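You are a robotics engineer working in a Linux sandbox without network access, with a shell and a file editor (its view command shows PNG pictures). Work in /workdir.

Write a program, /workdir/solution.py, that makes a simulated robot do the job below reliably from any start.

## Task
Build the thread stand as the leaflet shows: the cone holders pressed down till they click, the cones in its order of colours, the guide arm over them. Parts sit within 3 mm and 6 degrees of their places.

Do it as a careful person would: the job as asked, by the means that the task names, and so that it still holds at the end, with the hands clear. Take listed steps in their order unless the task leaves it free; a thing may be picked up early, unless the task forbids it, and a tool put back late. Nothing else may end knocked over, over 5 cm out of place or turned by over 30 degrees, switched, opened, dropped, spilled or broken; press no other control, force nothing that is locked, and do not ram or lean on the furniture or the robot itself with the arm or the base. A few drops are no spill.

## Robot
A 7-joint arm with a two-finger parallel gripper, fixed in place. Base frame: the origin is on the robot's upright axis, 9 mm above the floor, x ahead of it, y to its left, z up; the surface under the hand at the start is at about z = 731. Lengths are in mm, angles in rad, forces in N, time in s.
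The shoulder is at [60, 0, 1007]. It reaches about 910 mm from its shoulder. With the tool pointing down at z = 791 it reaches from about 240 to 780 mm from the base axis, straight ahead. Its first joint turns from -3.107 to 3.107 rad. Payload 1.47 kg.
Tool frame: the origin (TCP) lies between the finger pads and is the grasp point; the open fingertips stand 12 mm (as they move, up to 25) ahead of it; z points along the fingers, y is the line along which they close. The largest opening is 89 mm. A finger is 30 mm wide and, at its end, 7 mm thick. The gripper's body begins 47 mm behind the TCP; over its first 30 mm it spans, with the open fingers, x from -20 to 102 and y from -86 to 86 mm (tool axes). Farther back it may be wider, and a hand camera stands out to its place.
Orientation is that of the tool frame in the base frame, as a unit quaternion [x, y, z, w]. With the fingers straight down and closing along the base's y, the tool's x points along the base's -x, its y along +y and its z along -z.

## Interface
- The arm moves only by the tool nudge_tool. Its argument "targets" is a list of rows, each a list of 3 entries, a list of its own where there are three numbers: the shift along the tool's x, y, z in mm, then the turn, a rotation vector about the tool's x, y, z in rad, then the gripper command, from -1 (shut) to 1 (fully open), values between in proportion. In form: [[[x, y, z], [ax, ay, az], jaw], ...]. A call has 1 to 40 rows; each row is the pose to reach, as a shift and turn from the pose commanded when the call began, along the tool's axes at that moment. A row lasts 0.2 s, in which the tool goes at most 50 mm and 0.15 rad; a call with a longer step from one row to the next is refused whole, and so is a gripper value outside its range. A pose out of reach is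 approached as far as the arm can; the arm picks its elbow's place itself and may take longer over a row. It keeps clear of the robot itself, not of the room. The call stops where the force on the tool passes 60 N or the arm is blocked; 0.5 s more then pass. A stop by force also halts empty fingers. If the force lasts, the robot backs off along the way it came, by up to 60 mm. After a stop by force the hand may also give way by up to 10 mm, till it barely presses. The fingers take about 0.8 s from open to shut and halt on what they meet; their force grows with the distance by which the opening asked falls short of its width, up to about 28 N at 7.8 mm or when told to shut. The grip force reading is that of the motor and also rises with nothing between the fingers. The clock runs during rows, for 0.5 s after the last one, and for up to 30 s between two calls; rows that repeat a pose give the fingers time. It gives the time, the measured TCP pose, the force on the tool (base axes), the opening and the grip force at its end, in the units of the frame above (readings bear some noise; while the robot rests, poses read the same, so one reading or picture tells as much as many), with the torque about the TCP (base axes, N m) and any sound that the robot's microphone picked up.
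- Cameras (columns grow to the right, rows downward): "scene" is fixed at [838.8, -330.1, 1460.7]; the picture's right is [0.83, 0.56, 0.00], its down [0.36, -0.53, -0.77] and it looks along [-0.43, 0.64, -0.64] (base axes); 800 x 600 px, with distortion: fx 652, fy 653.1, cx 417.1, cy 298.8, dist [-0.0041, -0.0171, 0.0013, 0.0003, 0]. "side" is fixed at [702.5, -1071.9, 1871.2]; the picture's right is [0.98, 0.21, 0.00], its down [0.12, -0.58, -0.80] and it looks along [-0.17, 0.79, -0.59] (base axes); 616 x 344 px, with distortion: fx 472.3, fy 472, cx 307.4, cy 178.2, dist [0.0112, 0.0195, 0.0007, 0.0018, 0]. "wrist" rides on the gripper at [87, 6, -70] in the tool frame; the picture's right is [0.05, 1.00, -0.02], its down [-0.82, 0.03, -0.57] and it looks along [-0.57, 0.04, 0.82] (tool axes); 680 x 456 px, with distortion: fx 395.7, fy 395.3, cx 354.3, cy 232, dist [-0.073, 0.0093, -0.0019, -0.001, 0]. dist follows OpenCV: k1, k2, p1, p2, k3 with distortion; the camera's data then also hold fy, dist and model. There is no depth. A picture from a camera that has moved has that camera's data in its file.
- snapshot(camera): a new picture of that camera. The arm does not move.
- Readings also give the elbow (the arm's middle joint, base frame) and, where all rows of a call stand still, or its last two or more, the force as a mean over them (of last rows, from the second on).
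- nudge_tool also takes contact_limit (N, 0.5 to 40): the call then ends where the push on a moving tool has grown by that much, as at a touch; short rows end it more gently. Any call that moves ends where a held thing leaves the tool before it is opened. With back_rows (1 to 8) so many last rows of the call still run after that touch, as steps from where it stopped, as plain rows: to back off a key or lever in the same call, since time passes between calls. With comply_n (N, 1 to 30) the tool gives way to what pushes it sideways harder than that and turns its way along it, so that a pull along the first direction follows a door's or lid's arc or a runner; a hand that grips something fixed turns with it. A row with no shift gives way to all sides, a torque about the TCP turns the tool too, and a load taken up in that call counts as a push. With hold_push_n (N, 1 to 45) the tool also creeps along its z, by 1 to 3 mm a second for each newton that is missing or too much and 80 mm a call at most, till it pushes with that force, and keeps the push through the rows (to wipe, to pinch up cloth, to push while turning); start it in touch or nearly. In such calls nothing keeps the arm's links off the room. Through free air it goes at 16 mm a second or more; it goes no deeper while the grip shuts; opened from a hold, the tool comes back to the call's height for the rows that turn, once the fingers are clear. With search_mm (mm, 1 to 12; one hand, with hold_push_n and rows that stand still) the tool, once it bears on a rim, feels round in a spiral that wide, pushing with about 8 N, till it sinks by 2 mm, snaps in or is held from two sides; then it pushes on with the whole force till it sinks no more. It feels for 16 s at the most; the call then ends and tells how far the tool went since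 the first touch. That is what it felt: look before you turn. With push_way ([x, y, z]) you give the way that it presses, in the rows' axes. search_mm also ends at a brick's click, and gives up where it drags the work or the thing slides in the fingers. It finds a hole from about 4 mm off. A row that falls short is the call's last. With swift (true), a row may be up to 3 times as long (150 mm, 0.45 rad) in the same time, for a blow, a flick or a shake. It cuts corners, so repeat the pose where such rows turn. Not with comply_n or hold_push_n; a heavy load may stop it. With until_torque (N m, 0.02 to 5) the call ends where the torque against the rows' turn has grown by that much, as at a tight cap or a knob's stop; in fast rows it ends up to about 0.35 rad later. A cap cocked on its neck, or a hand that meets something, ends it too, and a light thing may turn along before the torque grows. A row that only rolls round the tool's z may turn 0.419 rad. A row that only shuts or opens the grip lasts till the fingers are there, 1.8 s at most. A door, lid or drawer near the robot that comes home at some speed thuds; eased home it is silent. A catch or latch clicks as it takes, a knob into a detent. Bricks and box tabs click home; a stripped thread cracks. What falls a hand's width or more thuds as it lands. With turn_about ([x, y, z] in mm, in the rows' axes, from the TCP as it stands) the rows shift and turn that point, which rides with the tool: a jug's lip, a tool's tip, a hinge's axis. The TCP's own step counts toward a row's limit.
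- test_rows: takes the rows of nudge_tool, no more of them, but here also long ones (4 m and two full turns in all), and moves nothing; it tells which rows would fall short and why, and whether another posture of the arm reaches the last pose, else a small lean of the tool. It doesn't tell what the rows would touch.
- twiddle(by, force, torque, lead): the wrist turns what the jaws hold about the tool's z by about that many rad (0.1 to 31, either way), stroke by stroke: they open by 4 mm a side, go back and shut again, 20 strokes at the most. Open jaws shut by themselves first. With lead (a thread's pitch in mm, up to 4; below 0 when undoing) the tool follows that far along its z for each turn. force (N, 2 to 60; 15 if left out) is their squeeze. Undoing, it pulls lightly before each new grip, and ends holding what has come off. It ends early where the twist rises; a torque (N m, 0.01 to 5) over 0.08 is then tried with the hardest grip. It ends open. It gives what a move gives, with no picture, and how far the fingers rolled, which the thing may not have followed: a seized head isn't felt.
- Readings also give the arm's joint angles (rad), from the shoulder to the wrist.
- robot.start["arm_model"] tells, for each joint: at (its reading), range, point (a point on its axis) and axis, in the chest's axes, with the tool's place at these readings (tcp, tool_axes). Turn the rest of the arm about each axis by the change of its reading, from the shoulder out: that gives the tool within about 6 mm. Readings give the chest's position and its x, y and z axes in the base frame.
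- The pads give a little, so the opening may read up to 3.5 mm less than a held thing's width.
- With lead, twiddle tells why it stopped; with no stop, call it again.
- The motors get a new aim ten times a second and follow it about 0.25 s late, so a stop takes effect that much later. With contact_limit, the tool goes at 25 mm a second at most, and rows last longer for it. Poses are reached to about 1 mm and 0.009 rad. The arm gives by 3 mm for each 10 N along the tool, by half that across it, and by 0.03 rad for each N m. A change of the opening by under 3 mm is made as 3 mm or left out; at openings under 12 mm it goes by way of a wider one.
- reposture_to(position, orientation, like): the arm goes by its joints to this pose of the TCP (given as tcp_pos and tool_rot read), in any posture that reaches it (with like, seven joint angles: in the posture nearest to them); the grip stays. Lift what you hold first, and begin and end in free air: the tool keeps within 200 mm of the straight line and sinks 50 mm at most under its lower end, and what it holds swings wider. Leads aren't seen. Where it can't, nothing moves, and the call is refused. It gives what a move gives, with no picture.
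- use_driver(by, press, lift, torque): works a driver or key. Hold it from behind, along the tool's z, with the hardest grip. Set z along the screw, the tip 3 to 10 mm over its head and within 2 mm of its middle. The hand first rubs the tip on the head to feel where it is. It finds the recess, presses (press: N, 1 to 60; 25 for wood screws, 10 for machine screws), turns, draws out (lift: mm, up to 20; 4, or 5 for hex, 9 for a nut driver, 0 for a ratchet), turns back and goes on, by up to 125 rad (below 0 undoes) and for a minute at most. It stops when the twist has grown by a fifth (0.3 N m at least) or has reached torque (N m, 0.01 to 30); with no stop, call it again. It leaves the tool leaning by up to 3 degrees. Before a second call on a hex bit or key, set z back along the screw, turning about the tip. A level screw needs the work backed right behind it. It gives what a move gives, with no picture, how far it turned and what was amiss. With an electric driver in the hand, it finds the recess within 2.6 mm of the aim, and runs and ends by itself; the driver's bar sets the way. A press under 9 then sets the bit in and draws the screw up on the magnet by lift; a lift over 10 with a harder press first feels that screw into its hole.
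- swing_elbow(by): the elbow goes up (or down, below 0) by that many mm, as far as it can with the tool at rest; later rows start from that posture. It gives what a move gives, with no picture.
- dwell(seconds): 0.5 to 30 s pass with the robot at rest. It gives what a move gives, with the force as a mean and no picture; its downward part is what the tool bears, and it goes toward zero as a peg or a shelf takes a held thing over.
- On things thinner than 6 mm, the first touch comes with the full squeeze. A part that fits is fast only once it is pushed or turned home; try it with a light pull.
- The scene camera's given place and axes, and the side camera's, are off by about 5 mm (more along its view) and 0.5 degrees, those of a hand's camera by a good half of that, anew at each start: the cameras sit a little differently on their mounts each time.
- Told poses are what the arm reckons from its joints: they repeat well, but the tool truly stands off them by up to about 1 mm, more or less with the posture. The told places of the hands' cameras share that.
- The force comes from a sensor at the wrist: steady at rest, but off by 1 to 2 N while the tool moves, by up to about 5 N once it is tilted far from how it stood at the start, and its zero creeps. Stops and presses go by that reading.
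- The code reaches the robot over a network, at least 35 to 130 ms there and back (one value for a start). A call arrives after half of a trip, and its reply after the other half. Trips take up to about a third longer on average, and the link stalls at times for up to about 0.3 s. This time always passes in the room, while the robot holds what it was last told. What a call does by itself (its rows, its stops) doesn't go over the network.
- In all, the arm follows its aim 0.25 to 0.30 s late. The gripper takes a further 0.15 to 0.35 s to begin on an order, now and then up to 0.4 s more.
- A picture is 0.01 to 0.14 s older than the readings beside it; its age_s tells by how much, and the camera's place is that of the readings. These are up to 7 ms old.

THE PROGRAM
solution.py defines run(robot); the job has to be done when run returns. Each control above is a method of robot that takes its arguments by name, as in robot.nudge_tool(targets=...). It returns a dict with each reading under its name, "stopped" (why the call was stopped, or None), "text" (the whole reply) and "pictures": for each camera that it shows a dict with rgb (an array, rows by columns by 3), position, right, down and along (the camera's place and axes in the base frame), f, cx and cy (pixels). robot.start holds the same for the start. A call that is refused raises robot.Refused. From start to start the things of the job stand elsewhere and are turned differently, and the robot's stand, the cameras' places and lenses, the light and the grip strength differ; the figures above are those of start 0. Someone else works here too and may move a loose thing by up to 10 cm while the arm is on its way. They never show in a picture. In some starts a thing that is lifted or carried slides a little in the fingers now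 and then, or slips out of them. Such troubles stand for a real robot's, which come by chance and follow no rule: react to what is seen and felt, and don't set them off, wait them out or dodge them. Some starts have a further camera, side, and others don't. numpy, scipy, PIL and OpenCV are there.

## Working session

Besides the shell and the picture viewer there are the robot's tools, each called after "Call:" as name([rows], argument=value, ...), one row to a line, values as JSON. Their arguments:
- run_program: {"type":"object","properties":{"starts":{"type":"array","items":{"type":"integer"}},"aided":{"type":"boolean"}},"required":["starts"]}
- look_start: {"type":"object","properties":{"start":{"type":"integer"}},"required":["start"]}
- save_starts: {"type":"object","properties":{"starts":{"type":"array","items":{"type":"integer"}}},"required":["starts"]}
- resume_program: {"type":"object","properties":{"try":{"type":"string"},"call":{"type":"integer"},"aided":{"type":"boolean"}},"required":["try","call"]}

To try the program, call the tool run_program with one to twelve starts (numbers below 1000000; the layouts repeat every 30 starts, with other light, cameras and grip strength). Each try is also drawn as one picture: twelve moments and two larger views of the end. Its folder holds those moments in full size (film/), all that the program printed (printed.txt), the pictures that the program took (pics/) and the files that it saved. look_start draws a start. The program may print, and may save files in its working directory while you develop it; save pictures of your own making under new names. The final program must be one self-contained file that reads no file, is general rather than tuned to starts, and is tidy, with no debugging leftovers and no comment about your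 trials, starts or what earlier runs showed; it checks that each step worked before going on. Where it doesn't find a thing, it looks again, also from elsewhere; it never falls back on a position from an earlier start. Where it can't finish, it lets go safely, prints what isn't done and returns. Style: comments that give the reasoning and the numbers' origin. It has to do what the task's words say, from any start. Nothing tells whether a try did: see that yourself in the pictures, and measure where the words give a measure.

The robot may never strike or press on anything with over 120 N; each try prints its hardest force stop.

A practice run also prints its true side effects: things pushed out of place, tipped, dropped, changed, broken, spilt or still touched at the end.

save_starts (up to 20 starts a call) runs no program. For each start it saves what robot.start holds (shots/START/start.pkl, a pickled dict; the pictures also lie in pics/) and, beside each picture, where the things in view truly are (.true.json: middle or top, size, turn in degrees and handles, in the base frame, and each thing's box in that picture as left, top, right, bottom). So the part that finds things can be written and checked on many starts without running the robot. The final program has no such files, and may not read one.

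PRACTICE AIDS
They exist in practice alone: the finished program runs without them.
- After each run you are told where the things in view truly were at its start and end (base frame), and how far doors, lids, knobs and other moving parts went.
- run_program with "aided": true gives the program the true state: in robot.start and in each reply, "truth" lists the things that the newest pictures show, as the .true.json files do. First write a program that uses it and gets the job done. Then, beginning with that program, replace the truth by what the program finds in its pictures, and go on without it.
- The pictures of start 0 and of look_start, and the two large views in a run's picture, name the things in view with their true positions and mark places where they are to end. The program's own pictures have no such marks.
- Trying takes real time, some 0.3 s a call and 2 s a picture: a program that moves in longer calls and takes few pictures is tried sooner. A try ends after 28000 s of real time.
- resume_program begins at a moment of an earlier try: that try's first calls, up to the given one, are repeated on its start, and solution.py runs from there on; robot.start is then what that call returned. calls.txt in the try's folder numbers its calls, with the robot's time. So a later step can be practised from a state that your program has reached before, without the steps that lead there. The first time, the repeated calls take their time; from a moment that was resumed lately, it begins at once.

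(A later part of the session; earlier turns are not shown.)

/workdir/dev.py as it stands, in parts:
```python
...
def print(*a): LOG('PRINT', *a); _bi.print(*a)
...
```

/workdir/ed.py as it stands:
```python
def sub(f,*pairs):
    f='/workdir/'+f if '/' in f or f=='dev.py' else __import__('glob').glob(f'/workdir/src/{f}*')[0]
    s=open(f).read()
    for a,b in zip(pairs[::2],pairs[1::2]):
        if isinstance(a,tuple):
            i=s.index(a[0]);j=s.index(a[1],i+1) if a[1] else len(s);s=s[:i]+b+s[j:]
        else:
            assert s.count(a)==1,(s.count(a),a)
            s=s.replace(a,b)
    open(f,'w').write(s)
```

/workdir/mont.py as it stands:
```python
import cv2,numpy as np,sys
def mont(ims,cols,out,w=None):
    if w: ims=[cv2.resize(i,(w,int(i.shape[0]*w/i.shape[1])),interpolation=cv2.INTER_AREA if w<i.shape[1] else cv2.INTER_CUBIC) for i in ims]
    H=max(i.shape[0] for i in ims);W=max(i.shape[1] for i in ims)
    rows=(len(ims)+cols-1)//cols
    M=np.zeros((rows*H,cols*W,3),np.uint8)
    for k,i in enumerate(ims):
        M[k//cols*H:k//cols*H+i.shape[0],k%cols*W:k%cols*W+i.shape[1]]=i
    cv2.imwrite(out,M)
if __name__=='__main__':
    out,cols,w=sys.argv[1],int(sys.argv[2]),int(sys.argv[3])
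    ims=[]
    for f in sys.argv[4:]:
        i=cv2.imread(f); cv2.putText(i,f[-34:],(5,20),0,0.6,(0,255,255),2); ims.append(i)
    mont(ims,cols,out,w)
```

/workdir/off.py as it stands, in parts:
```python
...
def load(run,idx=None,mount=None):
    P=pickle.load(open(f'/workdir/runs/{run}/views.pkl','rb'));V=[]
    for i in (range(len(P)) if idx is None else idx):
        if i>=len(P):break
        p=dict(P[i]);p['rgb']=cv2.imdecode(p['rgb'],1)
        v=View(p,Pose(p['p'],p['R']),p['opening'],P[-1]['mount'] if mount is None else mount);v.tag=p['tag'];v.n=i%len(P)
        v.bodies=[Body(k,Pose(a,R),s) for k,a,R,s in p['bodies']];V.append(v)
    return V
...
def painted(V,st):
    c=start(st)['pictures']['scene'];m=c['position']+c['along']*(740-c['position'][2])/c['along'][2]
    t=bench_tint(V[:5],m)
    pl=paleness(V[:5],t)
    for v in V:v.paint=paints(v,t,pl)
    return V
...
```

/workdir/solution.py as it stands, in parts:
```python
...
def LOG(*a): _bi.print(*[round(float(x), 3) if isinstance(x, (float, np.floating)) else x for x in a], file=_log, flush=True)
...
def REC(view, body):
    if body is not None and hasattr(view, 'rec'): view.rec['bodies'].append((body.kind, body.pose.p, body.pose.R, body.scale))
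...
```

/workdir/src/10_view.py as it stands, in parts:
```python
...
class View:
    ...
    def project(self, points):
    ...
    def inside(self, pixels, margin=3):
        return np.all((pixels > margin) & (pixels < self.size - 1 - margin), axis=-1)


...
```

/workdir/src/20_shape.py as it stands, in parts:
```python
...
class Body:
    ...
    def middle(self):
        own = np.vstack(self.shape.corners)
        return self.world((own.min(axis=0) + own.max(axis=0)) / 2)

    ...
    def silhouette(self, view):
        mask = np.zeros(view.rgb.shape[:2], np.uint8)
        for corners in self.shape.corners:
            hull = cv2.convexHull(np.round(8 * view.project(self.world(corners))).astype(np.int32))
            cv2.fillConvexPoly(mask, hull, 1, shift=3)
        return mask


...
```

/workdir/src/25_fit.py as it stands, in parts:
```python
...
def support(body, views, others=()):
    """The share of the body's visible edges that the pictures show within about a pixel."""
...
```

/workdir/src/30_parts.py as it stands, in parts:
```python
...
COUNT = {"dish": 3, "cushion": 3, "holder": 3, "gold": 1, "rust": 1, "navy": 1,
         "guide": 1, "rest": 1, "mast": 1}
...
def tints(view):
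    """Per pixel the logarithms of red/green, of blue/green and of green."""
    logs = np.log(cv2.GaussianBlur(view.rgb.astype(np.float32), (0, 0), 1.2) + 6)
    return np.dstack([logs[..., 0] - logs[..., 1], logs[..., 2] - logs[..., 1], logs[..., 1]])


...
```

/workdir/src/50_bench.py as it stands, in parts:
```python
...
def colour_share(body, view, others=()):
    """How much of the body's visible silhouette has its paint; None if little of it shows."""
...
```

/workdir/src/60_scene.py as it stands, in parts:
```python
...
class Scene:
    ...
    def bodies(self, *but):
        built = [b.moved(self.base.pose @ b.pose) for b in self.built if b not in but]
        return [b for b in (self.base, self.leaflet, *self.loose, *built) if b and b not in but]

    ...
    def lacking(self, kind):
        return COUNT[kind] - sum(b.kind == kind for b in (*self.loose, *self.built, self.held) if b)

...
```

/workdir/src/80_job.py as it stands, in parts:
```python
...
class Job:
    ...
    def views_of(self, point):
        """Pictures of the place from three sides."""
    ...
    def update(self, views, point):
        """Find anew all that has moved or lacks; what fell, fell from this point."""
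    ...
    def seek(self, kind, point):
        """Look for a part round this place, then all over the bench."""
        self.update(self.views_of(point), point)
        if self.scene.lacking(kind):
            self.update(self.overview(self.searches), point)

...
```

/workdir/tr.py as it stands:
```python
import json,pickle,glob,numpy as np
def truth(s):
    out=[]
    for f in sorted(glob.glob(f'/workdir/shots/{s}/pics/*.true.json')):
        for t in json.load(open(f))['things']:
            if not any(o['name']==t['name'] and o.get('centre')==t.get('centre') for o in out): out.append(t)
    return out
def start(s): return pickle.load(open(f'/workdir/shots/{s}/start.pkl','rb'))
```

```bash
cd /workdir && sed -n 1,290p src/80_job.py
```

```text
# ---------------------------------------------------------------- the job

class Job:
    def __init__(self, robot):
        self.arm, self.scene, self.plan = Arm(robot), None, None
        self.tint = self.pale = None
        self.searches = 0       # each search looks from other places than the one before
        self.alarms = 0         # how often things near the present part seemed to have moved
        # The scene camera is aimed at the work; the task gives the bench's height to about 1 cm.
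        camera = robot.start["pictures"]["scene"]
        eye, along = np.array(camera["position"]), np.array(camera["along"])
        self.middle = eye + along * (740 - eye[2]) / along[2]

    # ---- looking

    def look(self):
        view = self.arm.look()
        view.paint = paints(view, self.tint, self.pale)
        return view

    def travel(self, goal, least_height=OVER_ALL):
        # A load goes slower, so that it isn't thrown far should it slip.
        step = 28.0 if self.scene.held else 45.0
        self.arm.glide(self.plan.route(goal, least_height, step), step)
        self.arm.raise_elbow()

    def lift_clear(self):
        """Straight up from among the things on the bench, as far as the joints allow."""
        with contextlib.suppress(Short):
            self.arm.glide([self.plan.raised(self.arm.aim.shifted(35 * UP), OVER_ALL)], 30)

    def rise(self):
        """Up to where the joints may swing the hand freely, well above the mast."""
        if self.scene:
            self.travel(self.plan.raised(self.arm.aim, 370))
        else:
            self.arm.shift(max(0, self.middle[2] + 390 - self.arm.aim.p[2]) * UP)

    def untwist(self):
        """Bring the arm back to its plain posture if strong leans have turned it out of it.
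        Where the joints find no way there, they try again with the wrist straighter."""
        arm = self.arm
        for radius, lean in ((450, 0), (520, 0.6), (470, 0.3), (520, 0.9), (450, 0)):
            if not arm.twisted():
                return
            with contextlib.suppress(Short):
                self.rise()
            azimuth, z = arm.azimuth(arm.tool.p), max(arm.tool.p[2], self.scene.floor + 420)
            with contextlib.suppress(Short):
                arm.repose(Pose(arm.place(radius, azimuth, z), hand_axes(azimuth, lean)))

    def overview(self, round_=0):
        """Five pictures that cover the bench; each round takes them from other places."""
        arm, views = self.arm, []
        self.rise()
        for offset in np.linspace(-0.9, 0.9, 5):
            azimuth = arm.azimuth(self.middle) + offset + (0, 0.22, -0.22)[round_ % 3]
            radius = 420 + 100 * offset ** 2 + (0, 90, -50)[round_ % 3]
            # A lean of 0.55 rad points the camera nearly straight down.
            arm.repose(Pose(arm.place(radius, azimuth, self.middle[2] + 540),
                            hand_axes(azimuth, 0.55)))
            views.append(arm.look())
        self.tint = bench_tint(views, self.middle)
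        self.pale = paleness(views, self.tint)
        for view in views:
            view.paint = paints(view, self.tint, self.pale)
        return views

    def survey(self):
        """Find the base, the leaflet and the parts, and calibrate the camera on the base."""
        views = []
        for round_ in range(3):
            views += self.overview(round_)
            top = find_top(views, self.middle, self.tint)
            base = find_base(views, self.middle[2], lambda point: within(top, point) > 0)
            if base is None:
                continue
            self.scene = scene = Scene(top, base)
            self.plan = Planner(self.arm, scene)
            scene.leaflet = find_leaflet(views, base.pose([0, 260, 0]), base.pose.yaw)
            scene.take_stock(views, calibrated=False)
            if scene.leaflet and not any(map(scene.lacking, COUNT)):
                break
        if not self.scene or not self.scene.leaflet or self.scene.lacking("mast"):
            raise Trouble("the pictures don't show the base, the leaflet and the mast")
        # The far pictures tell the base's size from its distance.
        far = [v for v in views if v.inside(v.project(scene.base.corners())).mean() > 0.7]
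        self.calibrate(far)
        for view in views:
            view.remount(self.arm.mount)
        scene.take_stock(views, calibrated=True)
        [REC(v, b) for v in views for b in scene.bodies()]

    def calibrate(self, far):
        """Look at the base from four sides, and from more till one fit suits the pictures."""
        arm, scene, close = self.arm, self.scene, []
        for spin, lean, height in ((0, 0.45, 230), (1.5, 0.15, 200), (0, 0, 160), (-1.5, 0.15, 200),
                                   (1.0, 0.3, 300), (-1.0, 0.3, 300), (0.4, 0.2, 320), (0, 0.5, 330)):
            goal = Pose(scene.base.pose([0, 20, height]),
                        hand_axes(scene.base.pose.yaw + np.pi / 2 + spin, lean))
            if arm.reaches(goal) and arm.room(goal, WIDE_OPEN, scene.obstacles(), scene.floor) > 25:
                self.travel(goal)
                close.append(self.look())
                if len(close) >= 4:
                    scene.base = calibrate(scene.base, close + far, arm.mount)
                    LOG("CALIB", scene.base.pose.p, scene.base.scale, np.array([support(scene.base, [v]) for v in close]), self.arm.mount)
                    if support(scene.base, close) > 0.55:
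                        return
        if support(scene.base, close) < 0.4:
            raise Trouble("the pictures of the base don't agree")

    def read_order(self):
        """The cones' order on the leaflet, which has to read the same from two places."""
        leaflet, readings = self.scene.leaflet, []
        heading = leaflet.pose.yaw + np.pi / 2
        for aside, back, height in ((0, 250, 400), (-90, 220, 370), (-150, 200, 340),
                                    (60, 280, 420), (-60, 180, 330)):
            place = leaflet.pose([aside, 0, 0]) - back * level(heading) + height * UP
            self.travel(self.plan.raised(Pose(place, hand_axes(heading, 1.1)), 0))
            view = self.look()
            page = find_leaflet([view], leaflet.pose.p, leaflet.pose.yaw, coarse=False) or leaflet
            readings.append(read_leaflet(view, page))
            LOG("ORDER", readings[-1]); REC(view, page)
            if readings[-1] and readings.count(readings[-1]) == 2:
                return readings[-1]
        if sum(r is not None for r in readings) == 1:
            return next(filter(None, readings))
        raise Trouble("the cones' order can't be read from the leaflet")

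    def views_of(self, point):
        """Pictures of the place from three sides."""
        arm, scene, views = self.arm, self.scene, []
        self.untwist()
        self.searches += 1
        radius = np.clip(arm.radius(point) - 30, 350, 660)
        for side in range(3):
            out, aside, _ = 95 * level(2 * np.pi / 3 * side + self.searches)
            azimuth = arm.azimuth(point) + aside / radius
            goal = Pose(arm.place(radius + out, azimuth, scene.floor + 330),
                        hand_axes(azimuth, 0.5 - out / 400))
            while arm.room(goal, WIDE_OPEN, scene.obstacles(), scene.floor, scene.held) < 30:
                goal = goal.shifted(20 * UP)
            self.travel(self.plan.raised(goal, 0))
            views.append(self.look())
        return views

    def update(self, views, point):
        """Find anew all that has moved or lacks; what fell, fell from this point."""
        scene = self.scene
        scene.find_stand(views)
        scene.forget_gone(views)
        for kind in [kind for kind in COUNT for _ in range(scene.lacking(kind))]:
            if kind == "mast":
                scene.add_mast(views, dropped_at=point)
                part = (scene.of_kind("mast") or [None])[0]  # LOG
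            else:
                part = find_anew(views, scene.model(kind), scene.on_bench, scene.bodies())
                scene.loose += [part] if part else []
            LOG("ANEW", kind, part and (part.middle(), part.pose.tilt)); [REC(v, part) for v in views]

    def seek(self, kind, point):
        """Look for a part round this place, then all over the bench."""
        self.update(self.views_of(point), point)
        if self.scene.lacking(kind):
            self.update(self.overview(self.searches), point)

    # ---- taking and letting go

    def choose(self, kind, slot):
        """The part that is best to take, its goals, and whether they are its seat."""
        scene, plan = self.scene, self.plan
        parts, goals = scene.of_kind(kind), plan.seat_goals(kind, slot)
        # What has fallen on the stand is in the way of the others.
        on_stand = [part for part in parts if scene.base.distance(part.corners()).min() < 15
                    and not scene.stands(part)]
        in_seat = [part for part in on_stand if norm((part.middle() - goals[0].p)[:2]) < 55]
        for choice in filter(None, [in_seat] if in_seat else [on_stand, parts]):
            ways = [(plan.grasp(part, goals).cost, part, goals) for part in choice]
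            for part in choice:
                for detour, stopover in plan.stopovers(part, goals):
                    if min(way[0] for way in ways) > detour:
                        ways.append((detour + plan.grasp(part, stopover).cost, part, stopover))
                    if min(way[0] for way in ways) < AWKWARD:
                        break
            cost, part, next_goals = min(ways, key=lambda way: way[0])
            if cost < np.inf:
                return part, next_goals, next_goals is goals
        any(map(self.draw_out, in_seat or parts))
        scene.loose = [part for part in scene.loose if part.kind != kind]    # to be sought again
        raise Trouble("it lies where the hand can't take it" if parts else "no picture shows it")

    def draw_out(self, part):
        """Slide a part away from what it lies against. False if the hand can't get at it."""
        arm, way = self.arm, self.plan.rake(part)
        if way:
            self.untwist()
            self.travel(self.plan.raised(way[0].shifted(60 * UP), OVER_ALL))
            way = self.plan.rake(self.scene.sight(part, self.look(), 9))
        if not way:
            return False
        tool, opening, shift = way
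        LOG("RAKE", arm.coordinates(tool), shift)
        arm.set_opening(opening)
        self.travel(tool.shifted(25 * UP), 25)
        arm.lower(tool.shifted(-10 * UP), 3, 1.5)
        arm.follow(arm.line(arm.aim, arm.aim.shifted(shift), 3), contact_limit=8)
        arm.shift(40 * UP)
        arm.set_opening(WIDE_OPEN)
        return True

    def pick(self, part, goals):
        """Look at the part from above and again between the fingers, then take it."""
        arm, scene, plan = self.arm, self.scene, self.plan
        top = part.corners()[:, 2].max() - scene.floor
        self.untwist()
        self.travel(plan.raised(plan.grasp(part, goals).tool, max(OVER_ALL, top + 45)))
        view = self.look()
        part = scene.sight(part, view, 9)
        if self.alarms < 3 and scene.forget_gone([view]):
            self.alarms += 1
            raise Trouble("the picture shows that something near it has moved")
        cost, tool, opening = plan.grasp(part, goals)
        if cost == np.inf:
            raise Trouble("there is no room for the hand")
        LOG("GRASP", part.kind, arm.coordinates(tool), cost, opening)
        arm.set_opening(opening)
        self.travel(plan.raised(tool, top + 15), top + 15)
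        if arm.lower(tool, 6) and arm.tool.p[2] > tool.p[2] + 2:
            scene.loose.remove(part)    # it doesn't lie as was thought, and is to be sought again
            raise Trouble("the fingers met something on their way down")
        view = self.look()
        part = scene.sight(part, view, 4)
        scene.loose.remove(part)
        if scene.stands(part) and part.kind != "mast":
            # Its apparent size here, at a known height, later tells how far it has slid.
            part = refine(part, [view], [2, 2, 0, 0, 0, 0.03 * (part.kind in SYMMETRY), 0.02])
        self.shut_on(part)
        scene.held = plan.in_hand(part, arm.tool)

    def shut_on(self, part):
        arm, width, before = self.arm, grip_width(part), self.arm.force
        arm.grip(0)
        if norm((arm.force - before)[:2]) > 7:      # a loose part slides with under 4 N
            raise Lost("the fingers have caught something else with it")
        LOG("GRIP", width, arm.opening, arm.reply["grasp_force"])
        # The pads give by 3.5 mm and the foam by up to half its width. A fallen part may be
        # held elsewhere than at its grip point.
        exact = part.kind != "cushion" and self.scene.stands(part)
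        if abs(arm.opening - width) > (6 if exact else 0.65 * width):
            raise Lost(f"the fingers closed to {arm.opening:.0f} mm, not on its {width:.0f} mm")

    def let_go(self, clear):
        """Open a little, as neighbours stand close, and rise till the hand is this high."""
        arm = self.arm
        arm.grip(max(grip_width(self.scene.held), arm.opening) + 12)
        self.scene.held = None
        arm.glide([arm.aim.shifted(20 * UP), self.plan.raised(arm.aim.shifted(20 * UP), clear)], 30)
        arm.set_opening(WIDE_OPEN)

    def aim_at(self, goals):
        """The hand's pose for putting the held part down, and how far above that it stops."""
        for spare in (1.0, 0.0):
            setting = self.plan.setting(self.scene.held, goals, self.scene.obstacles(), spare)
            if setting:
                return setting
        raise Trouble("as it sits in the fingers, the hand has no room to put it down")

    def set_down(self, goals):
        """Put the held part on the bench, by touch, and look at how it came to rest."""
        arm, scene = self.arm, self.scene
        tool, drop = self.aim_at(goals)
        self.travel(tool.shifted(40 * UP), 60)
        with contextlib.suppress(Trouble):
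            scene.sight_held(self.look())
            tool, drop = self.aim_at(goals)
        self.travel(tool.shifted(20 * UP), 20)
        arm.lower(tool.shifted((drop or -2) * UP), 3, 2.0)
        self.let_go(OVER_ALL)
        self.update(self.views_of(tool.p), tool.p)

    def put_aside(self):
        """Draw the held part off any pin that it may be on, and put it on the bench."""
        arm, held = self.arm, self.scene.held
        self.lift_clear()
        self.untwist()
        stopovers = self.plan.stopovers(held.moved(arm.tool @ held.pose))
        self.set_down([goal for _, goals in stopovers for goal in goals])

    def put_below(self):
        """The last resort: lower the held part onto whatever is under it."""
```

```bash
cd /workdir && sed -n 291,560p src/80_job.py; cat dev.py; cat mk.sh
```

```text
        self.arm.lower(self.arm.aim.at_height(self.scene.floor), 3)
        self.let_go(OVER_ALL)

    # ---- putting a part in its place

    def line_up(self, slot):
        """Hold the part over its pin or hole, and measure both in one picture."""
        arm, scene, kind = self.arm, self.scene, self.scene.held.kind
        for attempt in range(4):
            tool, drop = self.aim_at(self.plan.seat_goals(kind, slot))
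            over = tool.shifted((scene.stroke(kind) + 22) * UP)
            if scene.held.shape is SHAPES["mast"]:
                # Its foot's near edge is to show against the middle of the socket's hole.
                mouth = scene.base.world([0, SOCKET_Y, SOCKET_TOP])
                sight, ahead = (over @ arm.lens).p - mouth, np.cross(UP, tool.R[:, 1])
                over = over.shifted((22 * sight @ ahead / sight[2] - MAST_HALF) * ahead)
            self.travel(over, 60)
            view = self.look()
            if not scene.sight_stand(view, scene.sight_held(view)) and attempt == 0:
                self.update(self.views_of(scene.base.pose.p), scene.base.pose.p)
                continue
            tool, drop = self.aim_at(self.plan.seat_goals(kind, slot))
            # If it has swung far, the hand has to lean differently and looks again from there.
            if norm(turn_of(tool.R @ arm.aim.R.T)) < 0.15:
                return tool, drop
        raise Trouble("it can't be lined up with the stand")

    def thread(self, slot):
        """Bring the held part 10 mm onto its pin or into its hole. Gives the setting's plan."""
        arm, kind = self.arm, self.scene.held.kind
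        stroke = self.scene.stroke(kind)
        # The chamfers take up 2 mm, so further tries go round the measured place at 2.5 mm.
        offsets = [0 * UP] + [2.5 * level(a * np.pi / 3) for a in (0, 3, 1, 4, 2, 5)]
        if kind == "mast":
            offsets += [x * level(0) for x in (5, -5, 8, -8)]    # the way in which it could swing
        for offset in offsets:
            tool, drop = self.line_up(slot)
            tool = tool.shifted(about_z(bearing(np.cross(UP, tool.R[:, 1]))) @ offset)
            if kind == "cushion":
                tool = tool.shifted(self.feel_depth(tool.shifted(stroke * UP)))
                if self.ease_on(tool.shifted(stroke * UP)):
                    return tool, drop
            else:
                arm.glide([tool.shifted((stroke + 12) * UP), tool.shifted((stroke + 5) * UP)])
                # A chamfer needs up to 10 N to push the arm aside.
                arm.lower(tool.shifted((stroke - 10) * UP), 10, 1.5)
                if arm.tool.p[2] < tool.p[2] + stroke - 5:
                    return tool, drop
            LOG("RIM", arm.tool.p[2] - tool.p[2] - stroke, offset)
            arm.shift(15 * UP)
        raise Trouble("it bears on something instead of sliding on")

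    def feel_depth(self, tip):
        """How far the pose is off in which a cushion should meet the tip of its pin.

        A squeezed cushion's size doesn't tell its distance from the camera, so the error lies
        along the line of sight. Its height shows when the pin touches beside the hole.
        """
        arm = self.arm
        beside = tip.shifted(10 * np.cross(UP, tip.R[:, 1]))
        arm.glide([beside.shifted(12 * UP), beside.shifted(6 * UP)])
        arm.lower(beside.shifted(-4 * UP), 1.5, 0.7)
        early = arm.tool.p[2] - tip.p[2]
        if early < -2.5:
            early = 0       # nothing slides upwards: it has given way to the touch
        sight = (tip @ arm.lens).p - (tip @ self.scene.held.pose).p
        error = early * sight / sight[2]
        LOG("FEEL", early, arm.force)
        arm.glide([arm.aim.shifted(4 * UP)])
        arm.settle(tip.shifted(error + 4 * UP))
        return error

    def ease_on(self, tip):
        """Get a cushion over its pin, from the pose in which it meets the tip; True if it went.

        Squeezed, its hole is too narrow, and out of a light grip it creeps in a few seconds. So
        the grip eases only here, as the pin takes over.
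        """
        arm, scene = self.arm, self.scene
        pin_top = (tip @ scene.held.pose).p[2]
        arm.lower(tip, 4, 1.0)
        LOG("TIP", arm.tool.p - tip.p)
        arm.set_opening(grip_width(scene.held) - 5)
        for depth in (5, 10, 16):
            # Foam that springs back loses touch with the pads for a moment.
            with contextlib.suppress(Lost):
                arm.lower(tip.shifted(-depth * UP), 12, 1.0)
        with contextlib.suppress(Trouble):     # if it isn't in the fingers, it has slid down
            if scene.sight_held(self.look()).pose.p[2] > pin_top - 4:
                self.shut_on(scene.held)
                return False
        return True

    def press_till_click(self, home):
        """Aim deeper and deeper; the arm's give turns that into a push of up to about 55 N."""
        arm = self.arm
        for beyond in (4, 8, 12, 16, 20, 24):
            stopped = arm.follow(arm.line(arm.aim, home.shifted(-beyond * UP), 1.2))
            LOG("PRESS", beyond, arm.tool.p - home.p, arm.force, arm.heard)
            if stopped or self.clicked():
                break
        arm.follow([arm.aim.at_height(arm.tool.p[2])])

    def clicked(self):
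        return "snap" in self.arm.heard or "click" in self.arm.heard

    def insert(self, slot):
        arm, scene, kind = self.arm, self.scene, self.scene.held.kind
        leans = self.aim_at(self.plan.seat_goals(kind, slot))[0].R[2, 2] > -0.85
        if leans:       # then the camera sees little of the stand, so that is measured first
            self.face_seat(kind, slot)
            self.look_at_seat(kind, slot)
        tool, drop = self.thread(slot)
        if drop or kind == "cushion":
            with contextlib.suppress(Lost):     # the pin guides it from here on
                arm.lower(tool.shifted(drop * UP), 12)
        elif kind == "holder":
            # Its catch begins to bear 13 mm above the seat.
            arm.lower(tool.shifted(16 * UP), 15)
            self.press_till_click(tool)
        else:
            arm.lower(tool.shifted(8 * UP), 15)
            arm.lower(tool.shifted(-10 * UP), 12, 1.2)
            if arm.tool.p[2] > tool.p[2] + 12:
                raise Trouble("it jams above its seat")
        LOG("OVER SEAT", arm.tool.p - tool.p, drop)
        top = scene.seat(kind, slot).p[2] + HEIGHT[kind] * scene.base.scale - scene.floor
        self.let_go(max(top + 30, OVER_ALL))
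        if tool.R[2, 2] > -0.85:
            self.face_seat(kind, slot)

    def press_from_above(self, kind, slot, height):
        """Push down a part that sits too high, with the fingertips on either side of its pin."""
        arm, seat = self.arm, self.scene.seat(kind, slot)
        gap = {"mast": 0, "guide": 0, "holder": 14, "dish": 48}.get(kind, 18)
        top = seat.p + HEIGHT[kind] * self.scene.base.scale * UP
        home = Pose(top + tip_ahead(gap) * UP, hand_axes(seat.yaw + np.pi / 2))
        self.untwist()
        self.travel(self.plan.raised(home.shifted((height + 25) * UP), OVER_ALL))
        arm.grip(gap)
        arm.lower(home.shifted((height + 3) * UP), 10)
        if kind == "holder":
            self.press_till_click(home)
        else:
            arm.lower(home.shifted(-5 * UP), 15, 1.2)
        arm.glide([self.plan.raised(home.shifted(40 * UP), OVER_ALL)], 30)
        arm.grip(WIDE_OPEN)

    def face_seat(self, kind, slot):
        """Go to where the camera has a plain view of the seat."""
        seat = self.scene.seat(kind, slot)
        place = seat.p + (HEIGHT[kind] * self.scene.base.scale + 70) * UP
        goal = self.plan.raised(Pose(place, hand_axes(seat.yaw + np.pi / 2, 0.1)), OVER_ALL)
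        for _ in range(2):      # the wrist may also turn over on the way
            self.untwist()
            self.travel(goal)

    def look_at_seat(self, kind, slot):
        """A picture in which the stand has been measured, if need be after a search for it."""
        scene = self.scene
        for _ in range(2):
            view = self.look()
            part = (scene.held.moved(view.tool @ scene.held.pose) if scene.held else
                    Body(kind, scene.seat(kind, slot), scene.base.scale))
            if scene.sight_stand(view, part):
                return view
            scene.find_stand(self.views_of(scene.base.pose.p))
            self.face_seat(kind, slot)
        return self.look()

    def is_seated(self, kind, slot):
        """Whether the part is seen in its place, if need be after pressing it down."""
        scene = self.scene
        for attempt in range(3):
            view = self.look_at_seat(kind, slot)
            height = scene.height_over_seat(kind, slot, view)
            if height is None:
                return False
            if height < 3 and (kind != "holder" or self.clicked()):
                scene.add_built(kind, slot, view)
                return True
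            if attempt < 2:
                self.press_from_above(kind, slot, height)
        raise Stuck(f"it stays {height:.0f} mm above its seat" if height >= 3 else
                    "no click was heard")

    def recover(self, kind, slot, trouble):
        """Get the hand free and empty, and find out where things are now."""
        arm, scene = self.arm, self.scene
        where = arm.tool.p
        if isinstance(trouble, Lost) or not arm.holds():
            scene.held = None
        if scene.held:
            self.put_aside()
            return False
        arm.grip(max(arm.opening, grip_width(scene.model(kind)) + 12))
        self.lift_clear()
        arm.set_opening(WIDE_OPEN)
        if norm((where - scene.seat(kind, slot).p)[:2]) < 40:
            self.face_seat(kind, slot)
            if self.is_seated(kind, slot):
                return True
        self.seek(kind, where)
        return False

    def mount(self, kind, slot):
        """Put one part in its place, starting over after each mishap."""
        trouble = None
        self.arm.heard, self.alarms = "", 0
        for _ in range(12):
            try:
                if trouble and self.recover(kind, slot, trouble):
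                    return
                trouble = None
                part, goals, direct = self.choose(kind, slot)
                self.pick(part, goals)
                if not direct:
                    self.set_down(goals)
                    continue
                self.insert(slot)
                if self.is_seated(kind, slot):
                    return
                raise Lost("the picture doesn't show it in its place")
            except Trouble as error:
                trouble = error
                print(f"{NAME[kind]}: {trouble}")
        raise Stuck(trouble or "it can't be brought to its seat")

    def withdraw(self):
        """Leave the hand empty, open and well above the bench."""
        arm, scene = self.arm, self.scene
        for put_down in (self.put_aside, self.put_aside, self.put_below):
            with contextlib.suppress(Trouble, arm.robot.Refused):
                if scene and scene.held and arm.holds():
                    put_down()
        with contextlib.suppress(Trouble, arm.robot.Refused):
            arm.grip(min(arm.opening + 25, WIDE_OPEN))
            self.rise()


def run(robot):
    job = Job(robot)
    slots = (-1, 0, 1)
    steps = [(kind, slot) for kind in ("dish", "cushion", "holder") for slot in slots]
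    steps += list(zip(CONES, slots)) + [("mast", 0), ("guide", 0)]
    try:
        job.survey()
        steps[9:12] = zip(job.read_order(), slots)
        while steps:
            LOG("=====", *steps[0])
            job.mount(*steps[0])
            steps.pop(0)
        print("The thread stand is built.")
    except (Trouble, Stuck, robot.Refused) as error:
        print(f"Stopped: {error}. Not mounted: {', '.join(NAME[kind] for kind, _ in steps)}.")
    job.withdraw()

# ======== DEV ========
import pickle as _pk, time as _tm, traceback as _tb, builtins as _bi
np.set_printoptions(precision=2, suppress=True, linewidth=200, legacy='1.25')
_log = open('log.txt', 'w'); _views = []
def LOG(*a): _bi.print(*[round(float(x), 3) if isinstance(x, (float, np.floating)) else x for x in a], file=_log, flush=True)
def print(*a): LOG('PRINT', *a); _bi.print(*a)
_look, _read, _run = Arm.look, Arm.read, run
def _who(n=3): return '<'.join(f.name for f in _tb.extract_stack()[::-1] if f.name not in ('follow','look','run','move') and f.name[0] not in '_<')[:30]
def _l(self):
    v = _look(self)
    _views.append(dict(rgb=cv2.imencode('.png', v.rgb)[1], position=v.told.p, right=v.told.R[:, 0], down=v.told.R[:, 1], along=v.told.R[:, 2], f=v.focal[0], fy=v.focal[1], cx=v.centre[0], cy=v.centre[1], dist=v.dist, p=v.tool.p, R=v.tool.R, opening=v.opening, mount=self.mount.copy(), tag=_who(), bodies=[]))
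    v.rec = _views[-1]; v.n = len(_views) - 1
    LOG('  VIEW', v.n, _who())
    return v
_skip = ('text','time_s','tcp_pos','tool_rot','ft_force','moment','opening','grasp_force','joint angles','elbow',"joints allow a turn about the tool's z of",'chest position','chest axes','truth','pictures','arm_model')
def _r(self, reply):
    _read(self, reply)
    LOG('   ', reply['time_s'], _who(), self.tool.p, 'F', self.force, 'op', reply['opening'], reply['grasp_force'], 'q3', '%.1f/%.1f' % (reply['joint angles'][2], reply['joint angles'][4]), int(reply['elbow'][2]), {k: v for k, v in reply.items() if k not in _skip and v is not None and k != 'mean force' and k[:7] != 'stopped'} or '', (reply['stopped'] or '')[:52])
    return reply
_follow = Arm.follow
def _f(self, poses, **k):
    r = _follow(self, poses, **k)
    if poses and not r and norm(self.tool.p - poses[-1].p) > 1.2: LOG('      miss', self.tool.p - poses[-1].p)
    return r
Arm.look, Arm.read, Arm.follow = _l, _r, _f
def REC(view, body):
    if body is not None and hasattr(view, 'rec'): view.rec['bodies'].append((body.kind, body.pose.p, body.pose.R, body.scale))
def run(robot):
    t0 = _tm.time()
    try: _run(robot)
    except Exception as e: LOG('CRASH', _tb.format_exc()); _bi.print('CRASH', repr(e)[:150])
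    finally:
        _pk.dump(_views, open('views.pkl', 'wb')); LOG('real', _tm.time() - t0, 'cpu', _tm.process_time())
cd /workdir; cat src/*.py dev.py > solution.py; python3 -m py_compile solution.py
```

```bash
cd /workdir && cat off.py && grep -n -E "share|ANEW|PRINT|=====" runs/039_start154/log.txt | head -40; grep -h "share" runs/03[6-9]_*/log.txt | awk '{print $2}' | sort | uniq -c; grep -h "PRINT" runs/03[6-9]_*/log.txt | cut -c1-90 | sort | uniq -c | sort -rn | head -30
```

```text
import glob,sys,time,pickle
LOG=lambda *a: print(*[round(float(x),3) if isinstance(x,float) else x for x in a]); REC=lambda *a: None
for f in sorted(glob.glob('/workdir/src/*.py')): exec(compile(open(f).read(),f,'exec'))
from tr import *
from mont import mont
np.set_printoptions(precision=2,suppress=True,linewidth=200)
def load(run,idx=None,mount=None):
    P=pickle.load(open(f'/workdir/runs/{run}/views.pkl','rb'));V=[]
    for i in (range(len(P)) if idx is None else idx):
        if i>=len(P):break
        p=dict(P[i]);p['rgb']=cv2.imdecode(p['rgb'],1)
        v=View(p,Pose(p['p'],p['R']),p['opening'],P[-1]['mount'] if mount is None else mount);v.tag=p['tag'];v.n=i%len(P)
        v.bodies=[Body(k,Pose(a,R),s) for k,a,R,s in p['bodies']];V.append(v)
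    return V
def draw(v,bodies=None,k=1,gam=0.8):
    im=cv2.resize((255*(v.rgb[...,::-1]/255.)**gam).astype(np.uint8),None,fx=k,fy=k,interpolation=cv2.INTER_CUBIC)
    for b in (v.bodies if bodies is None else bodies):
        for q in (b.trace(v,b.edges_in(v))[0]+.5)*k-.5: cv2.circle(im,tuple(int(x) for x in np.round(q*8)),7,(255,0,255),-1,16,3)
    cv2.putText(im,f'{v.n} {v.tag[:30]}',(5,20),0,0.6,(0,255,255),2)
    return im
class FakeRobot:
    def __init__(s,st): s.start=start(st)
def painted(V,st):
    c=start(st)['pictures']['scene'];m=c['position']+c['along']*(740-c['position'][2])/c['along'][2]
    t=bench_tint(V[:5],m)
    pl=paleness(V[:5],t)
    for v in V:v.paint=paints(v,t,pl)
    return V
if __name__=='__main__':
    V=load(sys.argv[1],eval(sys.argv[2]));mont([draw(v) for v in V],int(sys.argv[3]),'/workdir/v/a.png',int(sys.argv[4]))
57:===== dish -1
85:===== dish 0
112:===== dish 1
117:   share guide [0.1365250143153574]
118:PRINT dish: the picture shows that something near it has moved
130:ANEW guide None
157:===== cushion -1
196:===== cushion 0
236:===== cushion 1
274:===== holder -1
309:===== holder 0
345:===== holder 1
383:===== gold -1
415:===== rust 0
443:===== navy 1
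471:===== mast 0
502:===== guide 0
503:PRINT guide arm: no picture shows it
531:ANEW guide (array([544.62, 129.13, 751.96]), 0.0)
536:   share guide [0.5676423388020919]
563:PRINT The thread stand is built.
      1 dish
     13 gold
     20 guide
     10 holder
     64 navy
     10 rest
     20 rust
     25 PRINT The thread stand is built.
     17 PRINT cone holder: no picture shows it
     12 PRINT rust cone: the picture shows that something near it has moved
      9 PRINT cushion: no picture shows it
      8 PRINT dish: the picture doesn't show the dish as it was thought to lie
      7 PRINT cone holder: it lies where the hand can't take it
      5 PRINT dish: no picture shows it
      5 PRINT cushion: the picture doesn't show the cushion as it was thought to lie
      4 PRINT cone holder: it slipped out of the fingers
      3 PRINT cushion: it slipped out of the fingers
      2 PRINT navy cone: it slipped out of the fingers
      2 PRINT gold cone: it slipped out of the fingers
      2 PRINT cushion: the picture doesn't show it in its place
      2 PRINT Stopped: no picture shows it. Not mounted: cone holder, gold cone, rust cone, navy c
      1 PRINT mast: it slipped out of the fingers
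      1 PRINT guide arm: no picture shows it
      1 PRINT guide arm: it jams above its seat
      1 PRINT dish: the picture shows that something near it has moved
      1 PRINT dish: the fingers closed to 0 mm, not on its 59 mm
      1 PRINT dish: it lies where the hand can't take it
      1 PRINT cone holder: the picture shows that something near it has moved
      1 PRINT Stopped: the picture shows that something near it has moved. Not mounted: rust cone,
      1 PRINT Stopped: the picture doesn't show the cushion as it was thought to lie. Not mounted:
      1 PRINT Stopped: no picture shows it. Not mounted: dish, cushion, cushion, cushion, cone hol
```

```bash
cd /workdir && sed -n 108,135p runs/039_start154/log.txt | cut -c1-170; cat > t40.py <<'E'
from off import *
V=painted(load('039_start154',range(24)),4)
g=[b for b in V[0].bodies if b.kind=='guide'][0]
allb=V[0].bodies
for v in V:
    if v.inside(v.project(g.middle())):
        t=tints(v);m=g.silhouette(v)>0
        print(v.n,v.tag[:12],colour_share(g,v),round(support(g,[v]),2),np.median(t[m],axis=0))
E
python3 t40.py
```

```text
    136.2 glide<let_go<insert<mount [ 451.7 -151.8  897.8] F [-0.2 -0.1 -0.4] op 66.0 0.0 q3 -0.3/-0.0 1302  
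  VIEW 18 look_at_seat<is_seated<mount
BASE [-0.01  0.35  0.  ] -0.315 0.65
PLACED dish [ 0.28  0.08 -0.57] 0.158 0.825 0.958
===== dish 1
ROUTE 135 135
    139.4 glide<travel<pick<mount [ 640.2 -137.9  897.6] F [ 0.   0.1 -0.3] op 88.7 0.0 q3 -0.2/0.1 1240  
  VIEW 19 pick<mount
SIGHT dish [ 639.2  -138.71  737.6 ] [-0.45 -0.64  0.  ] yaw 0.0 tilt 0.0 sup 0.854 col 0.98
   share guide [0.1365250143153574]
PRINT dish: the picture shows that something near it has moved
    140.9 grip<recover<mount [ 640.1 -137.9  897.6] F [-0.1  0.  -0.3] op 88.7 0.0 q3 -0.2/0.1 1241  
    142.6 glide<lift_clear<recover<mount [ 639.9 -137.7  932.4] F [-0.1  0.  -0.2] op 88.7 0.0 q3 -0.2/0.1 1246  
ROUTE 301 235
    145.7 glide<travel<views_of<seek<rec [ 674.6  -57.2 1067.6] F [0. 0. 0.] op 88.7 0.0 q3 -0.1/0.0 1285  
  VIEW 20 views_of<seek<recover<mount
ROUTE 301 301
    148.3 glide<travel<views_of<seek<rec [ 519.2 -105.5 1067.4] F [-0.3 -0.1  0.1] op 88.7 0.1 q3 -0.1/-0.1 1289  
  VIEW 21 views_of<seek<recover<mount
ROUTE 301 301
    150.8 glide<travel<views_of<seek<rec [ 625.8 -227.7 1067.3] F [-0.2 -0.1 -0.1] op 88.7 0.1 q3 -0.2/0.0 1288  
  VIEW 22 views_of<seek<recover<mount
ANEW guide None
ROUTE 301 217
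    159.9 glide<travel<pick<mount [ 639.2 -138.   897.7] F [0.1 0.1 0. ] op 88.7 0.0 q3 -0.2/0.1 1241  
  VIEW 23 pick<mount
SIGHT dish [ 639.26 -138.71  737.6 ] [0.05 0.01 0.  ] yaw 0.0 tilt 0.0 sup 0.847 col 0.977
GRASP dish [595.83  -0.23 760.54   0.     0.     0.52] 0.262 73.304
1 overview<sur 0.765220494703813 0.61 [ 0.53 -0.29  4.13]
2 overview<sur 0.7087435363694272 0.74 [ 0.68 -0.31  4.24]
3 overview<sur 0.6684466486813304 0.83 [ 0.64 -0.28  4.23]
4 overview<sur 0.7042875867901426 0.74 [ 0.68 -0.32  4.3 ]
9 read_order 0.8169878071165723 0.65 [ 0.71 -0.36  3.96]
10 read_order 0.7888578437623524 0.51 [ 0.74 -0.33  4.22]
11 pick<mount None 0.29 [ 0.13 -0.17  3.42]
13 line_up<thre 0.774116520611745 0.34 [ 0.78 -0.47  3.31]
14 look_at_seat 0.752939516822404 0.37 [ 0.51 -0.29  3.49]
18 look_at_seat None 0.06 [ 0.04 -0.17  3.25]
19 pick<mount 0.13666607783390924 0.51 [ 0.3  -0.12  4.78]
20 views_of<see 0.1702241655816898 0.79 [ 0.4  -0.15  4.63]
21 views_of<see None 0.6 [ 0.08 -0.18  3.19]
22 views_of<see None 0.61 [ 0.06 -0.16  3.08]
23 pick<mount 0.11863234039620331 0.48 [ 0.3  -0.12  4.8 ]
```

```bash
cd /workdir && python3 - <<'E'
import glob,re,collections,numpy as np
S=collections.defaultdict(list);P=collections.defaultdict(list)
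for f in sorted(glob.glob('runs/0[23]*/log.txt')):
    for l in open(f):
        w=l.split()
        if l.startswith('SIGHT'):
            try:S[w[1]].append((float(w[-3]),float(w[-1]) if w[-1]!='None' else 9,f[5:-8]))
            except: pass
        if l.startswith('PLACED'):
            try:P[w[1]].append((float(w[-2]),float(w[-1]) if w[-1]!='None' else 9,f[5:-8]))
            except: pass
for n,D in (('SIGHT',S),('PLACED',P)):
  for k,v in D.items():
    print(n,k,len(v),'low share',sorted(v,key=lambda t:t[1])[:5],'\n      low sup',sorted(v)[:5])
E
```

```text
SIGHT dish 610 low share [(0.01, 0.0, '020_start14'), (0.002, 0.0, '022_start7'), (0.001, 0.0, '023_start13'), (0.0, 0.0, '023_start6'), (0.006, 0.0, '023_start9')] 
      low sup [(0.0, 0.0, '023_start6'), (0.0, 9, '020_start26'), (0.0, 9, '020_start26'), (0.001, 0.0, '023_start13'), (0.002, 0.0, '022_start7')]
SIGHT cushion 1393 low share [(0.009, 0.0, '020_start27'), (0.001, 0.0, '023_start25'), (0.019, 0.0, '026_start130'), (0.027, 0.0, '030_start17'), (0.012, 0.0, '032_start2')] 
      low sup [(0.0, 9, '020_start26'), (0.0, 9, '029_start19'), (0.0, 9, '029_start19'), (0.001, 0.0, '023_start25'), (0.001, 0.0, '039_start149')]
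SIGHT holder 527 low share [(0.24, 0.107, '022_start18'), (0.217, 0.135, '022_start18'), (0.731, 0.213, '025_start131'), (0.049, 0.28, '029_start19'), (0.712, 0.35, '022_start10')] 
      low sup [(0.049, 0.28, '029_start19'), (0.217, 0.135, '022_start18'), (0.24, 0.107, '022_start18'), (0.267, 9, '023_start13'), (0.377, 9, '023_start13')]
SIGHT gold 131 low share [(0.667, 0.545, '021_start89'), (0.698, 0.548, '020_start89'), (0.685, 0.587, '039_start149'), (0.817, 0.589, '020_start89'), (0.796, 0.589, '038_start141')] 
      low sup [(0.454, 0.883, '023_start3'), (0.469, 0.811, '025_start121'), (0.494, 0.723, '039_start146'), (0.502, 0.805, '039_start142'), (0.511, 0.732, '023_start23')]
SIGHT rust 128 low share [(0.832, 0.428, '037_start140'), (0.807, 0.429, '022_start20'), (0.84, 0.462, '037_start132'), (0.714, 0.466, '022_start20'), (0.746, 0.477, '037_start140')] 
      low sup [(0.438, 0.927, '039_start152'), (0.501, 0.763, '039_start146'), (0.514, 0.808, '039_start142'), (0.528, 0.952, '020_start100'), (0.531, 0.802, '038_start135')]
SIGHT navy 154 low share [(0.009, 0.202, '022_start4'), (0.424, 0.334, '038_start139'), (0.751, 0.349, '022_start20'), (0.785, 0.373, '020_start15'), (0.82, 0.393, '020_start15')] 
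      low sup [(0.009, 0.202, '022_start4'), (0.34, 0.504, '020_start16'), (0.424, 0.334, '038_start139'), (0.426, 0.903, '039_start152'), (0.432, 0.744, '039_start156')]
SIGHT mast 154 low share [(0.799, 9, '020_start100'), (0.695, 9, '020_start100'), (0.708, 9, '020_start14'), (0.705, 9, '020_start14'), (0.774, 9, '020_start16')] 
      low sup [(0.526, 9, '021_start15'), (0.6, 9, '021_start15'), (0.66, 9, '039_start149'), (0.664, 9, '037_start138'), (0.667, 9, '021_start15')]
SIGHT guide 148 low share [(0.02, 0.0, '023_start23'), (0.862, 0.261, '022_start10'), (0.86, 0.261, '022_start10'), (0.738, 0.334, '023_start3'), (0.877, 0.356, '039_start150')] 
      low sup [(0.02, 0.0, '023_start23'), (0.473, 0.919, '020_start14'), (0.552, 0.828, '020_start27'), (0.557, 0.514, '039_start151'), (0.568, 0.684, '039_start142')]
PLACED dish 247 low share [(0.121, 0.165, '022_start13'), (0.907, 0.705, '033_start12'), (0.918, 0.722, '033_start12'), (0.913, 0.739, '039_start142'), (0.925, 0.748, '038_start142')] 
      low sup [(0.121, 0.165, '022_start13'), (0.547, 0.827, '020_start26'), (0.647, 0.865, '020_start26'), (0.825, 0.958, '039_start154'), (0.838, 0.926, '039_start154')]
PLACED cushion 392 low share [(0.49, 0.0, '020_start26'), (0.549, 0.0, '020_start26'), (0.494, 0.0, '020_start26'), (0.538, 0.0, '020_start26'), (0.521, 0.0, '021_start89')] 
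      low sup [(0.0, 0.918, '031_start130'), (0.0, 0.951, '031_start130'), (0.0, 0.963, '031_start130'), (0.0, 0.963, '031_start130'), (0.0, 0.977, '031_start130')]
PLACED holder 214 low share [(0.134, 0.007, '023_start2'), (0.134, 0.013, '023_start25'), (0.165, 0.016, '021_start26'), (0.151, 0.02, '023_start23'), (0.174, 0.024, '023_start13')] 
      low sup [(0.134, 0.007, '023_start2'), (0.134, 0.013, '023_start25'), (0.144, 0.046, '023_start11'), (0.151, 0.02, '023_start23'), (0.165, 0.016, '021_start26')]
PLACED gold 57 low share [(0.749, 0.598, '038_start141'), (0.714, 0.604, '020_start89'), (0.708, 0.606, '021_start89'), (0.795, 0.632, '039_start149'), (0.758, 0.634, '025_start122')] 
      low sup [(0.697, 0.732, '023_start25'), (0.707, 0.737, '025_start127'), (0.708, 0.606, '021_start89'), (0.714, 0.604, '020_start89'), (0.745, 0.716, '020_start14')]
PLACED rust 55 low share [(0.847, 0.623, '023_start9'), (0.809, 0.625, '038_start139'), (0.842, 0.634, '020_start79'), (0.896, 0.645, '022_start20'), (0.884, 0.656, '037_start140')] 
      low sup [(0.741, 0.721, '037_start133'), (0.767, 0.664, '037_start136'), (0.78, 0.735, '039_start152'), (0.785, 0.719, '020_start89'), (0.786, 0.694, '020_start17')]
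PLACED navy 55 low share [(0.165, 0.0, '022_start4'), (0.798, 0.572, '020_start16'), (0.83, 0.574, '022_start10'), (0.844, 0.609, '038_start139'), (0.782, 0.627, '022_start4')] 
      low sup [(0.165, 0.0, '022_start4'), (0.73, 0.665, '038_start141'), (0.731, 0.705, '023_start25'), (0.732, 0.695, '020_start89'), (0.733, 0.679, '025_start122')]
PLACED mast 73 low share [(0.876, 9, '020_start100'), (0.869, 9, '020_start100'), (0.921, 9, '020_start14'), (0.864, 9, '020_start14'), (0.791, 9, '020_start16')] 
      low sup [(0.501, 9, '022_start20'), (0.515, 9, '022_start20'), (0.561, 9, '021_start15'), (0.571, 9, '023_start11'), (0.672, 9, '037_start137')]
PLACED guide 54 low share [(0.133, 0.021, '039_start154'), (0.334, 0.219, '020_start89'), (0.755, 0.325, '022_start10'), (0.396, 0.339, '020_start89'), (0.82, 0.372, '039_start150')] 
      low sup [(0.133, 0.021, '039_start154'), (0.334, 0.219, '020_start89'), (0.396, 0.339, '020_start89'), (0.715, 0.774, '025_start126'), (0.742, 0.424, '038_start145')]
```

```bash
cd /workdir && cp -r src old/src_039 && python3 - <<'E'
from ed import sub
sub('60','''            if max((s for s in shares if s is not None), default=1) < 0.2:
                gone.append(part)''','''            # A flat top that glints in the light loses its colour, but not its edges.
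            if (max((s for s in shares if s is not None), default=1) < 0.2
                    and support(part, views, self.bodies(part)) < 0.45):
                gone.append(part)''',
'if fit < 0.35 or share is not None and share < 0.2:','if fit < (0.35 if share is None or share > 0.2 else 0.65):',
'"guide": (0.62, 0.2)','"guide": (0.62, 0.05)')
sub('80','''    def seek(self, kind, point):
        """Look for a part round this place, then all over the bench."""
        self.update(self.views_of(point), point)
        if self.scene.lacking(kind):''','''    def seek(self, point):
        """Look for what lacks round this place, then all over the bench."""
        self.update(self.views_of(point), point)
        if any(map(self.scene.lacking, COUNT)):''','self.seek(kind, where)','self.seek(where)')
E
grep -n "LOG\|REC" src/*.py | cut -c1-150; awk 'length>100 {print FILENAME": "FNR": "length}' src/*.py | wc -l
```

```text
src/40_arm.py:255:            LOG("REFUSED")
src/50_bench.py:183:    LOG("INKS", inks.ravel())
src/50_bench.py:204:    LOG("STANDING", mast.pose.p, mast.pose.p - model.pose.p, np.degrees(mast.pose.yaw), support(mast, views, others))
src/50_bench.py:215:    LOG("FOOT", steps[3:-3][fall.argmax()], fall.max())
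src/50_bench.py:229:    LOG("TAPER", np.degrees(swing), seen.pose.p - point, support(seen, [view]))
src/50_bench.py:316:            LOG("   anew", fit.__name__, _, body.middle(), body.pose.tilt, support(body, showing, near), at_rest(body, floor, othe
src/50_bench.py:368:    [LOG("   fallen", m.middle(), m.pose.tilt, support(m, views, others)) for m in trials[:4]]
src/60_scene.py:82:                    LOG("MEASURE", kind, part.middle(), score, support(part, showing, others))
src/60_scene.py:95:            if any(s is not None and s < 0.6 for s in shares): LOG("   share", part.kind, shares)
src/60_scene.py:114:        LOG("SIGHT", part.kind, seen.pose.p, seen.pose.p - part.pose.p, "yaw", np.degrees(seen.pose.yaw), "tilt", seen.pose.tilt, 
src/60_scene.py:160:        pose = view.tool.inverse() @ seen.pose; LOG("HELD", pose.p, (grip_point(seen) - grip_point(body)) @ axes * -1, np.degrees(
src/60_scene.py:186:        LOG("BASE", stand.pose.p - self.base.pose.p, np.degrees(stand.pose.yaw - self.base.pose.yaw), support(stand, [view], other
src/60_scene.py:193:            LOG("MAST top", stand.own(seen.world([0, 0, 241])), support(seen, [view], in_front)); REC(view, seen)
src/60_scene.py:204:            old = self.base.pose.p  # LOG
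src/60_scene.py:206:            LOG("STAND MOVED", self.base.pose.p - old)
src/60_scene.py:236:        LOG("PLACED", kind, seen.pose.p - part.pose.p, np.degrees(seen.pose.tilt), support(seen, [view], others), share); REC(view
src/60_scene.py:246:            LOG("MAST first", self.base.own(part.world([0, 0, 241])), support(part, [view])); REC(view, part)
src/70_plan.py:80:        LOG("ROUTE", round(max(heights)), round(np.mean(heights)))
src/80_job.py:92:        [REC(v, b) for v in views for b in scene.bodies()]
src/80_job.py:106:                    LOG("CALIB", scene.base.pose.p, scene.base.scale, np.array([support(scene.base, [v]) for v in close]), self.arm.
src/80_job.py:123:            LOG("ORDER", readings[-1]); REC(view, page)
src/80_job.py:155:                part = (scene.of_kind("mast") or [None])[0]  # LOG
src/80_job.py:159:            LOG("ANEW", kind, part and (part.middle(), part.pose.tilt)); [REC(v, part) for v in views]
src/80_job.py:202:        LOG("RAKE", arm.coordinates(tool), shift)
src/80_job.py:225:        LOG("GRASP", part.kind, arm.coordinates(tool), cost, opening)
src/80_job.py:245:        LOG("GRIP", width, arm.opening, arm.reply["grasp_force"])
src/80_job.py:339:            LOG("RIM", arm.tool.p[2] - tool.p[2] - stroke, offset)
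src/80_job.py:358:        LOG("FEEL", early, arm.force)
src/80_job.py:372:        LOG("TIP", arm.tool.p - tip.p)
src/80_job.py:389:            LOG("PRESS", beyond, arm.tool.p - home.p, arm.force, arm.heard)
src/80_job.py:416:        LOG("OVER SEAT", arm.tool.p - tool.p, drop)
src/80_job.py:540:            LOG("=====", *steps[0])
28
```

```bash
cd /workdir && cat > strip.py <<'E'
import glob,re,ast
out=[]
for f in sorted(glob.glob('/workdir/src/*.py')):
    for l in open(f):
        if re.search(r'\b(LOG|REC)\b',l): continue
        out.append(l)
s=''.join(out).rstrip()+'\n'
s=re.sub(r'\n+(# -{20,})',r'\n\n\n\1',s)
ast.parse(s)
open('/workdir/solution.py','w').write(s)
for i,l in enumerate(s.split('\n')):
    if len(l)>100: print(i+1,len(l),l)
print(s.count('\n'),'lines')
E
python3 strip.py; python3 -m pyflakes solution.py; python3 -m pycodestyle --max-line-length=100 solution.py | head
```

```text
569 103     return np.clip(np.median(values[light > np.percentile(light, 98) - 1e-3, 0]) - tint[0], 0.085, 0.2)
910 103         like = [float(self.azimuth(goal.p)), 0.0, 0.0, 1.8, 0.0, 1.2, self.coordinates(goal)[5].item()]
913 107                                               orientation=Rotation.from_matrix(goal.R).as_quat().tolist()))
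1061 101     lights = [cv2.morphologyEx(np.log(cv2.GaussianBlur(v.rgb[..., 0].astype(np.float32), (0, 0), 1.5)
1101 103     if warmth[navy] > 0.06 or min(warmth[[rust, gold]]) < 0.12 or inks[gold, 1] < inks[rust, 1] + 0.07:
1120 102     mast = best_of([refine(b, views, [2, 2, 0, 0, 0, 0.2, 0], others) for b in trials], views, others)
1127 103     points = mast.pose.p + lattice(MAST_HALF * mast.scale + steps, span(4, 1)) @ [np.cross(UP, across),
1153 101     return best_of([refine(b, [view], [0.5, 0.5, 0.5, 0.02, 0.02, 0.05, 0], others) for b in trials],
1328 101         return part.pose.tilt < 0.06 and part.pose.p[2] < self.floor + 2 + 10 * (part.kind == "mast")
1400 103             if support(over, [view], others) > max(fit + (0.2 if over.pose.tilt > 1.6 else -0.2), 0.5):
1405 101             raise Trouble(f"the picture doesn't show the {NAME[part.kind]} as it was thought to lie")
1424 109             slack = [loose, 1, 3, 0.003 + swings[-1] / 20, swings[-1] / 4, 0.02 * (body.kind in SYMMETRY), 0]
1433 102             odd = 0.05 * abs(sideways) + max(0.05 * up, -(0.03 if hangs else 0.01) * up) + 1.5 * swing
1481 104             self.base = self.base.moved(unless_beaten(self.stand(), best_of(trials, views), views).pose)
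1507 101             shifts, slack = lattice(span(6, 1.5), span(6, 1.5), heights), [2, 2, 3, .04, .04, .04, 0]
1591 101         bows = bows[np.abs(bows).sum(axis=1) <= bool(scene.held) * norm((end.p - start.p)[:2]) / 1.5]
1759 101         merit = np.minimum(free, need + 70) - 0.1 * norm(spots - part.middle()) - 1e3 * (free < need)
1895 102                                    (1.0, 0.3, 300), (-1.0, 0.3, 300), (0.4, 0.2, 320), (0, 0.5, 330)):
2330 lines
python3.13: No module named pyflakes
python3.13: No module named pycodestyle
```

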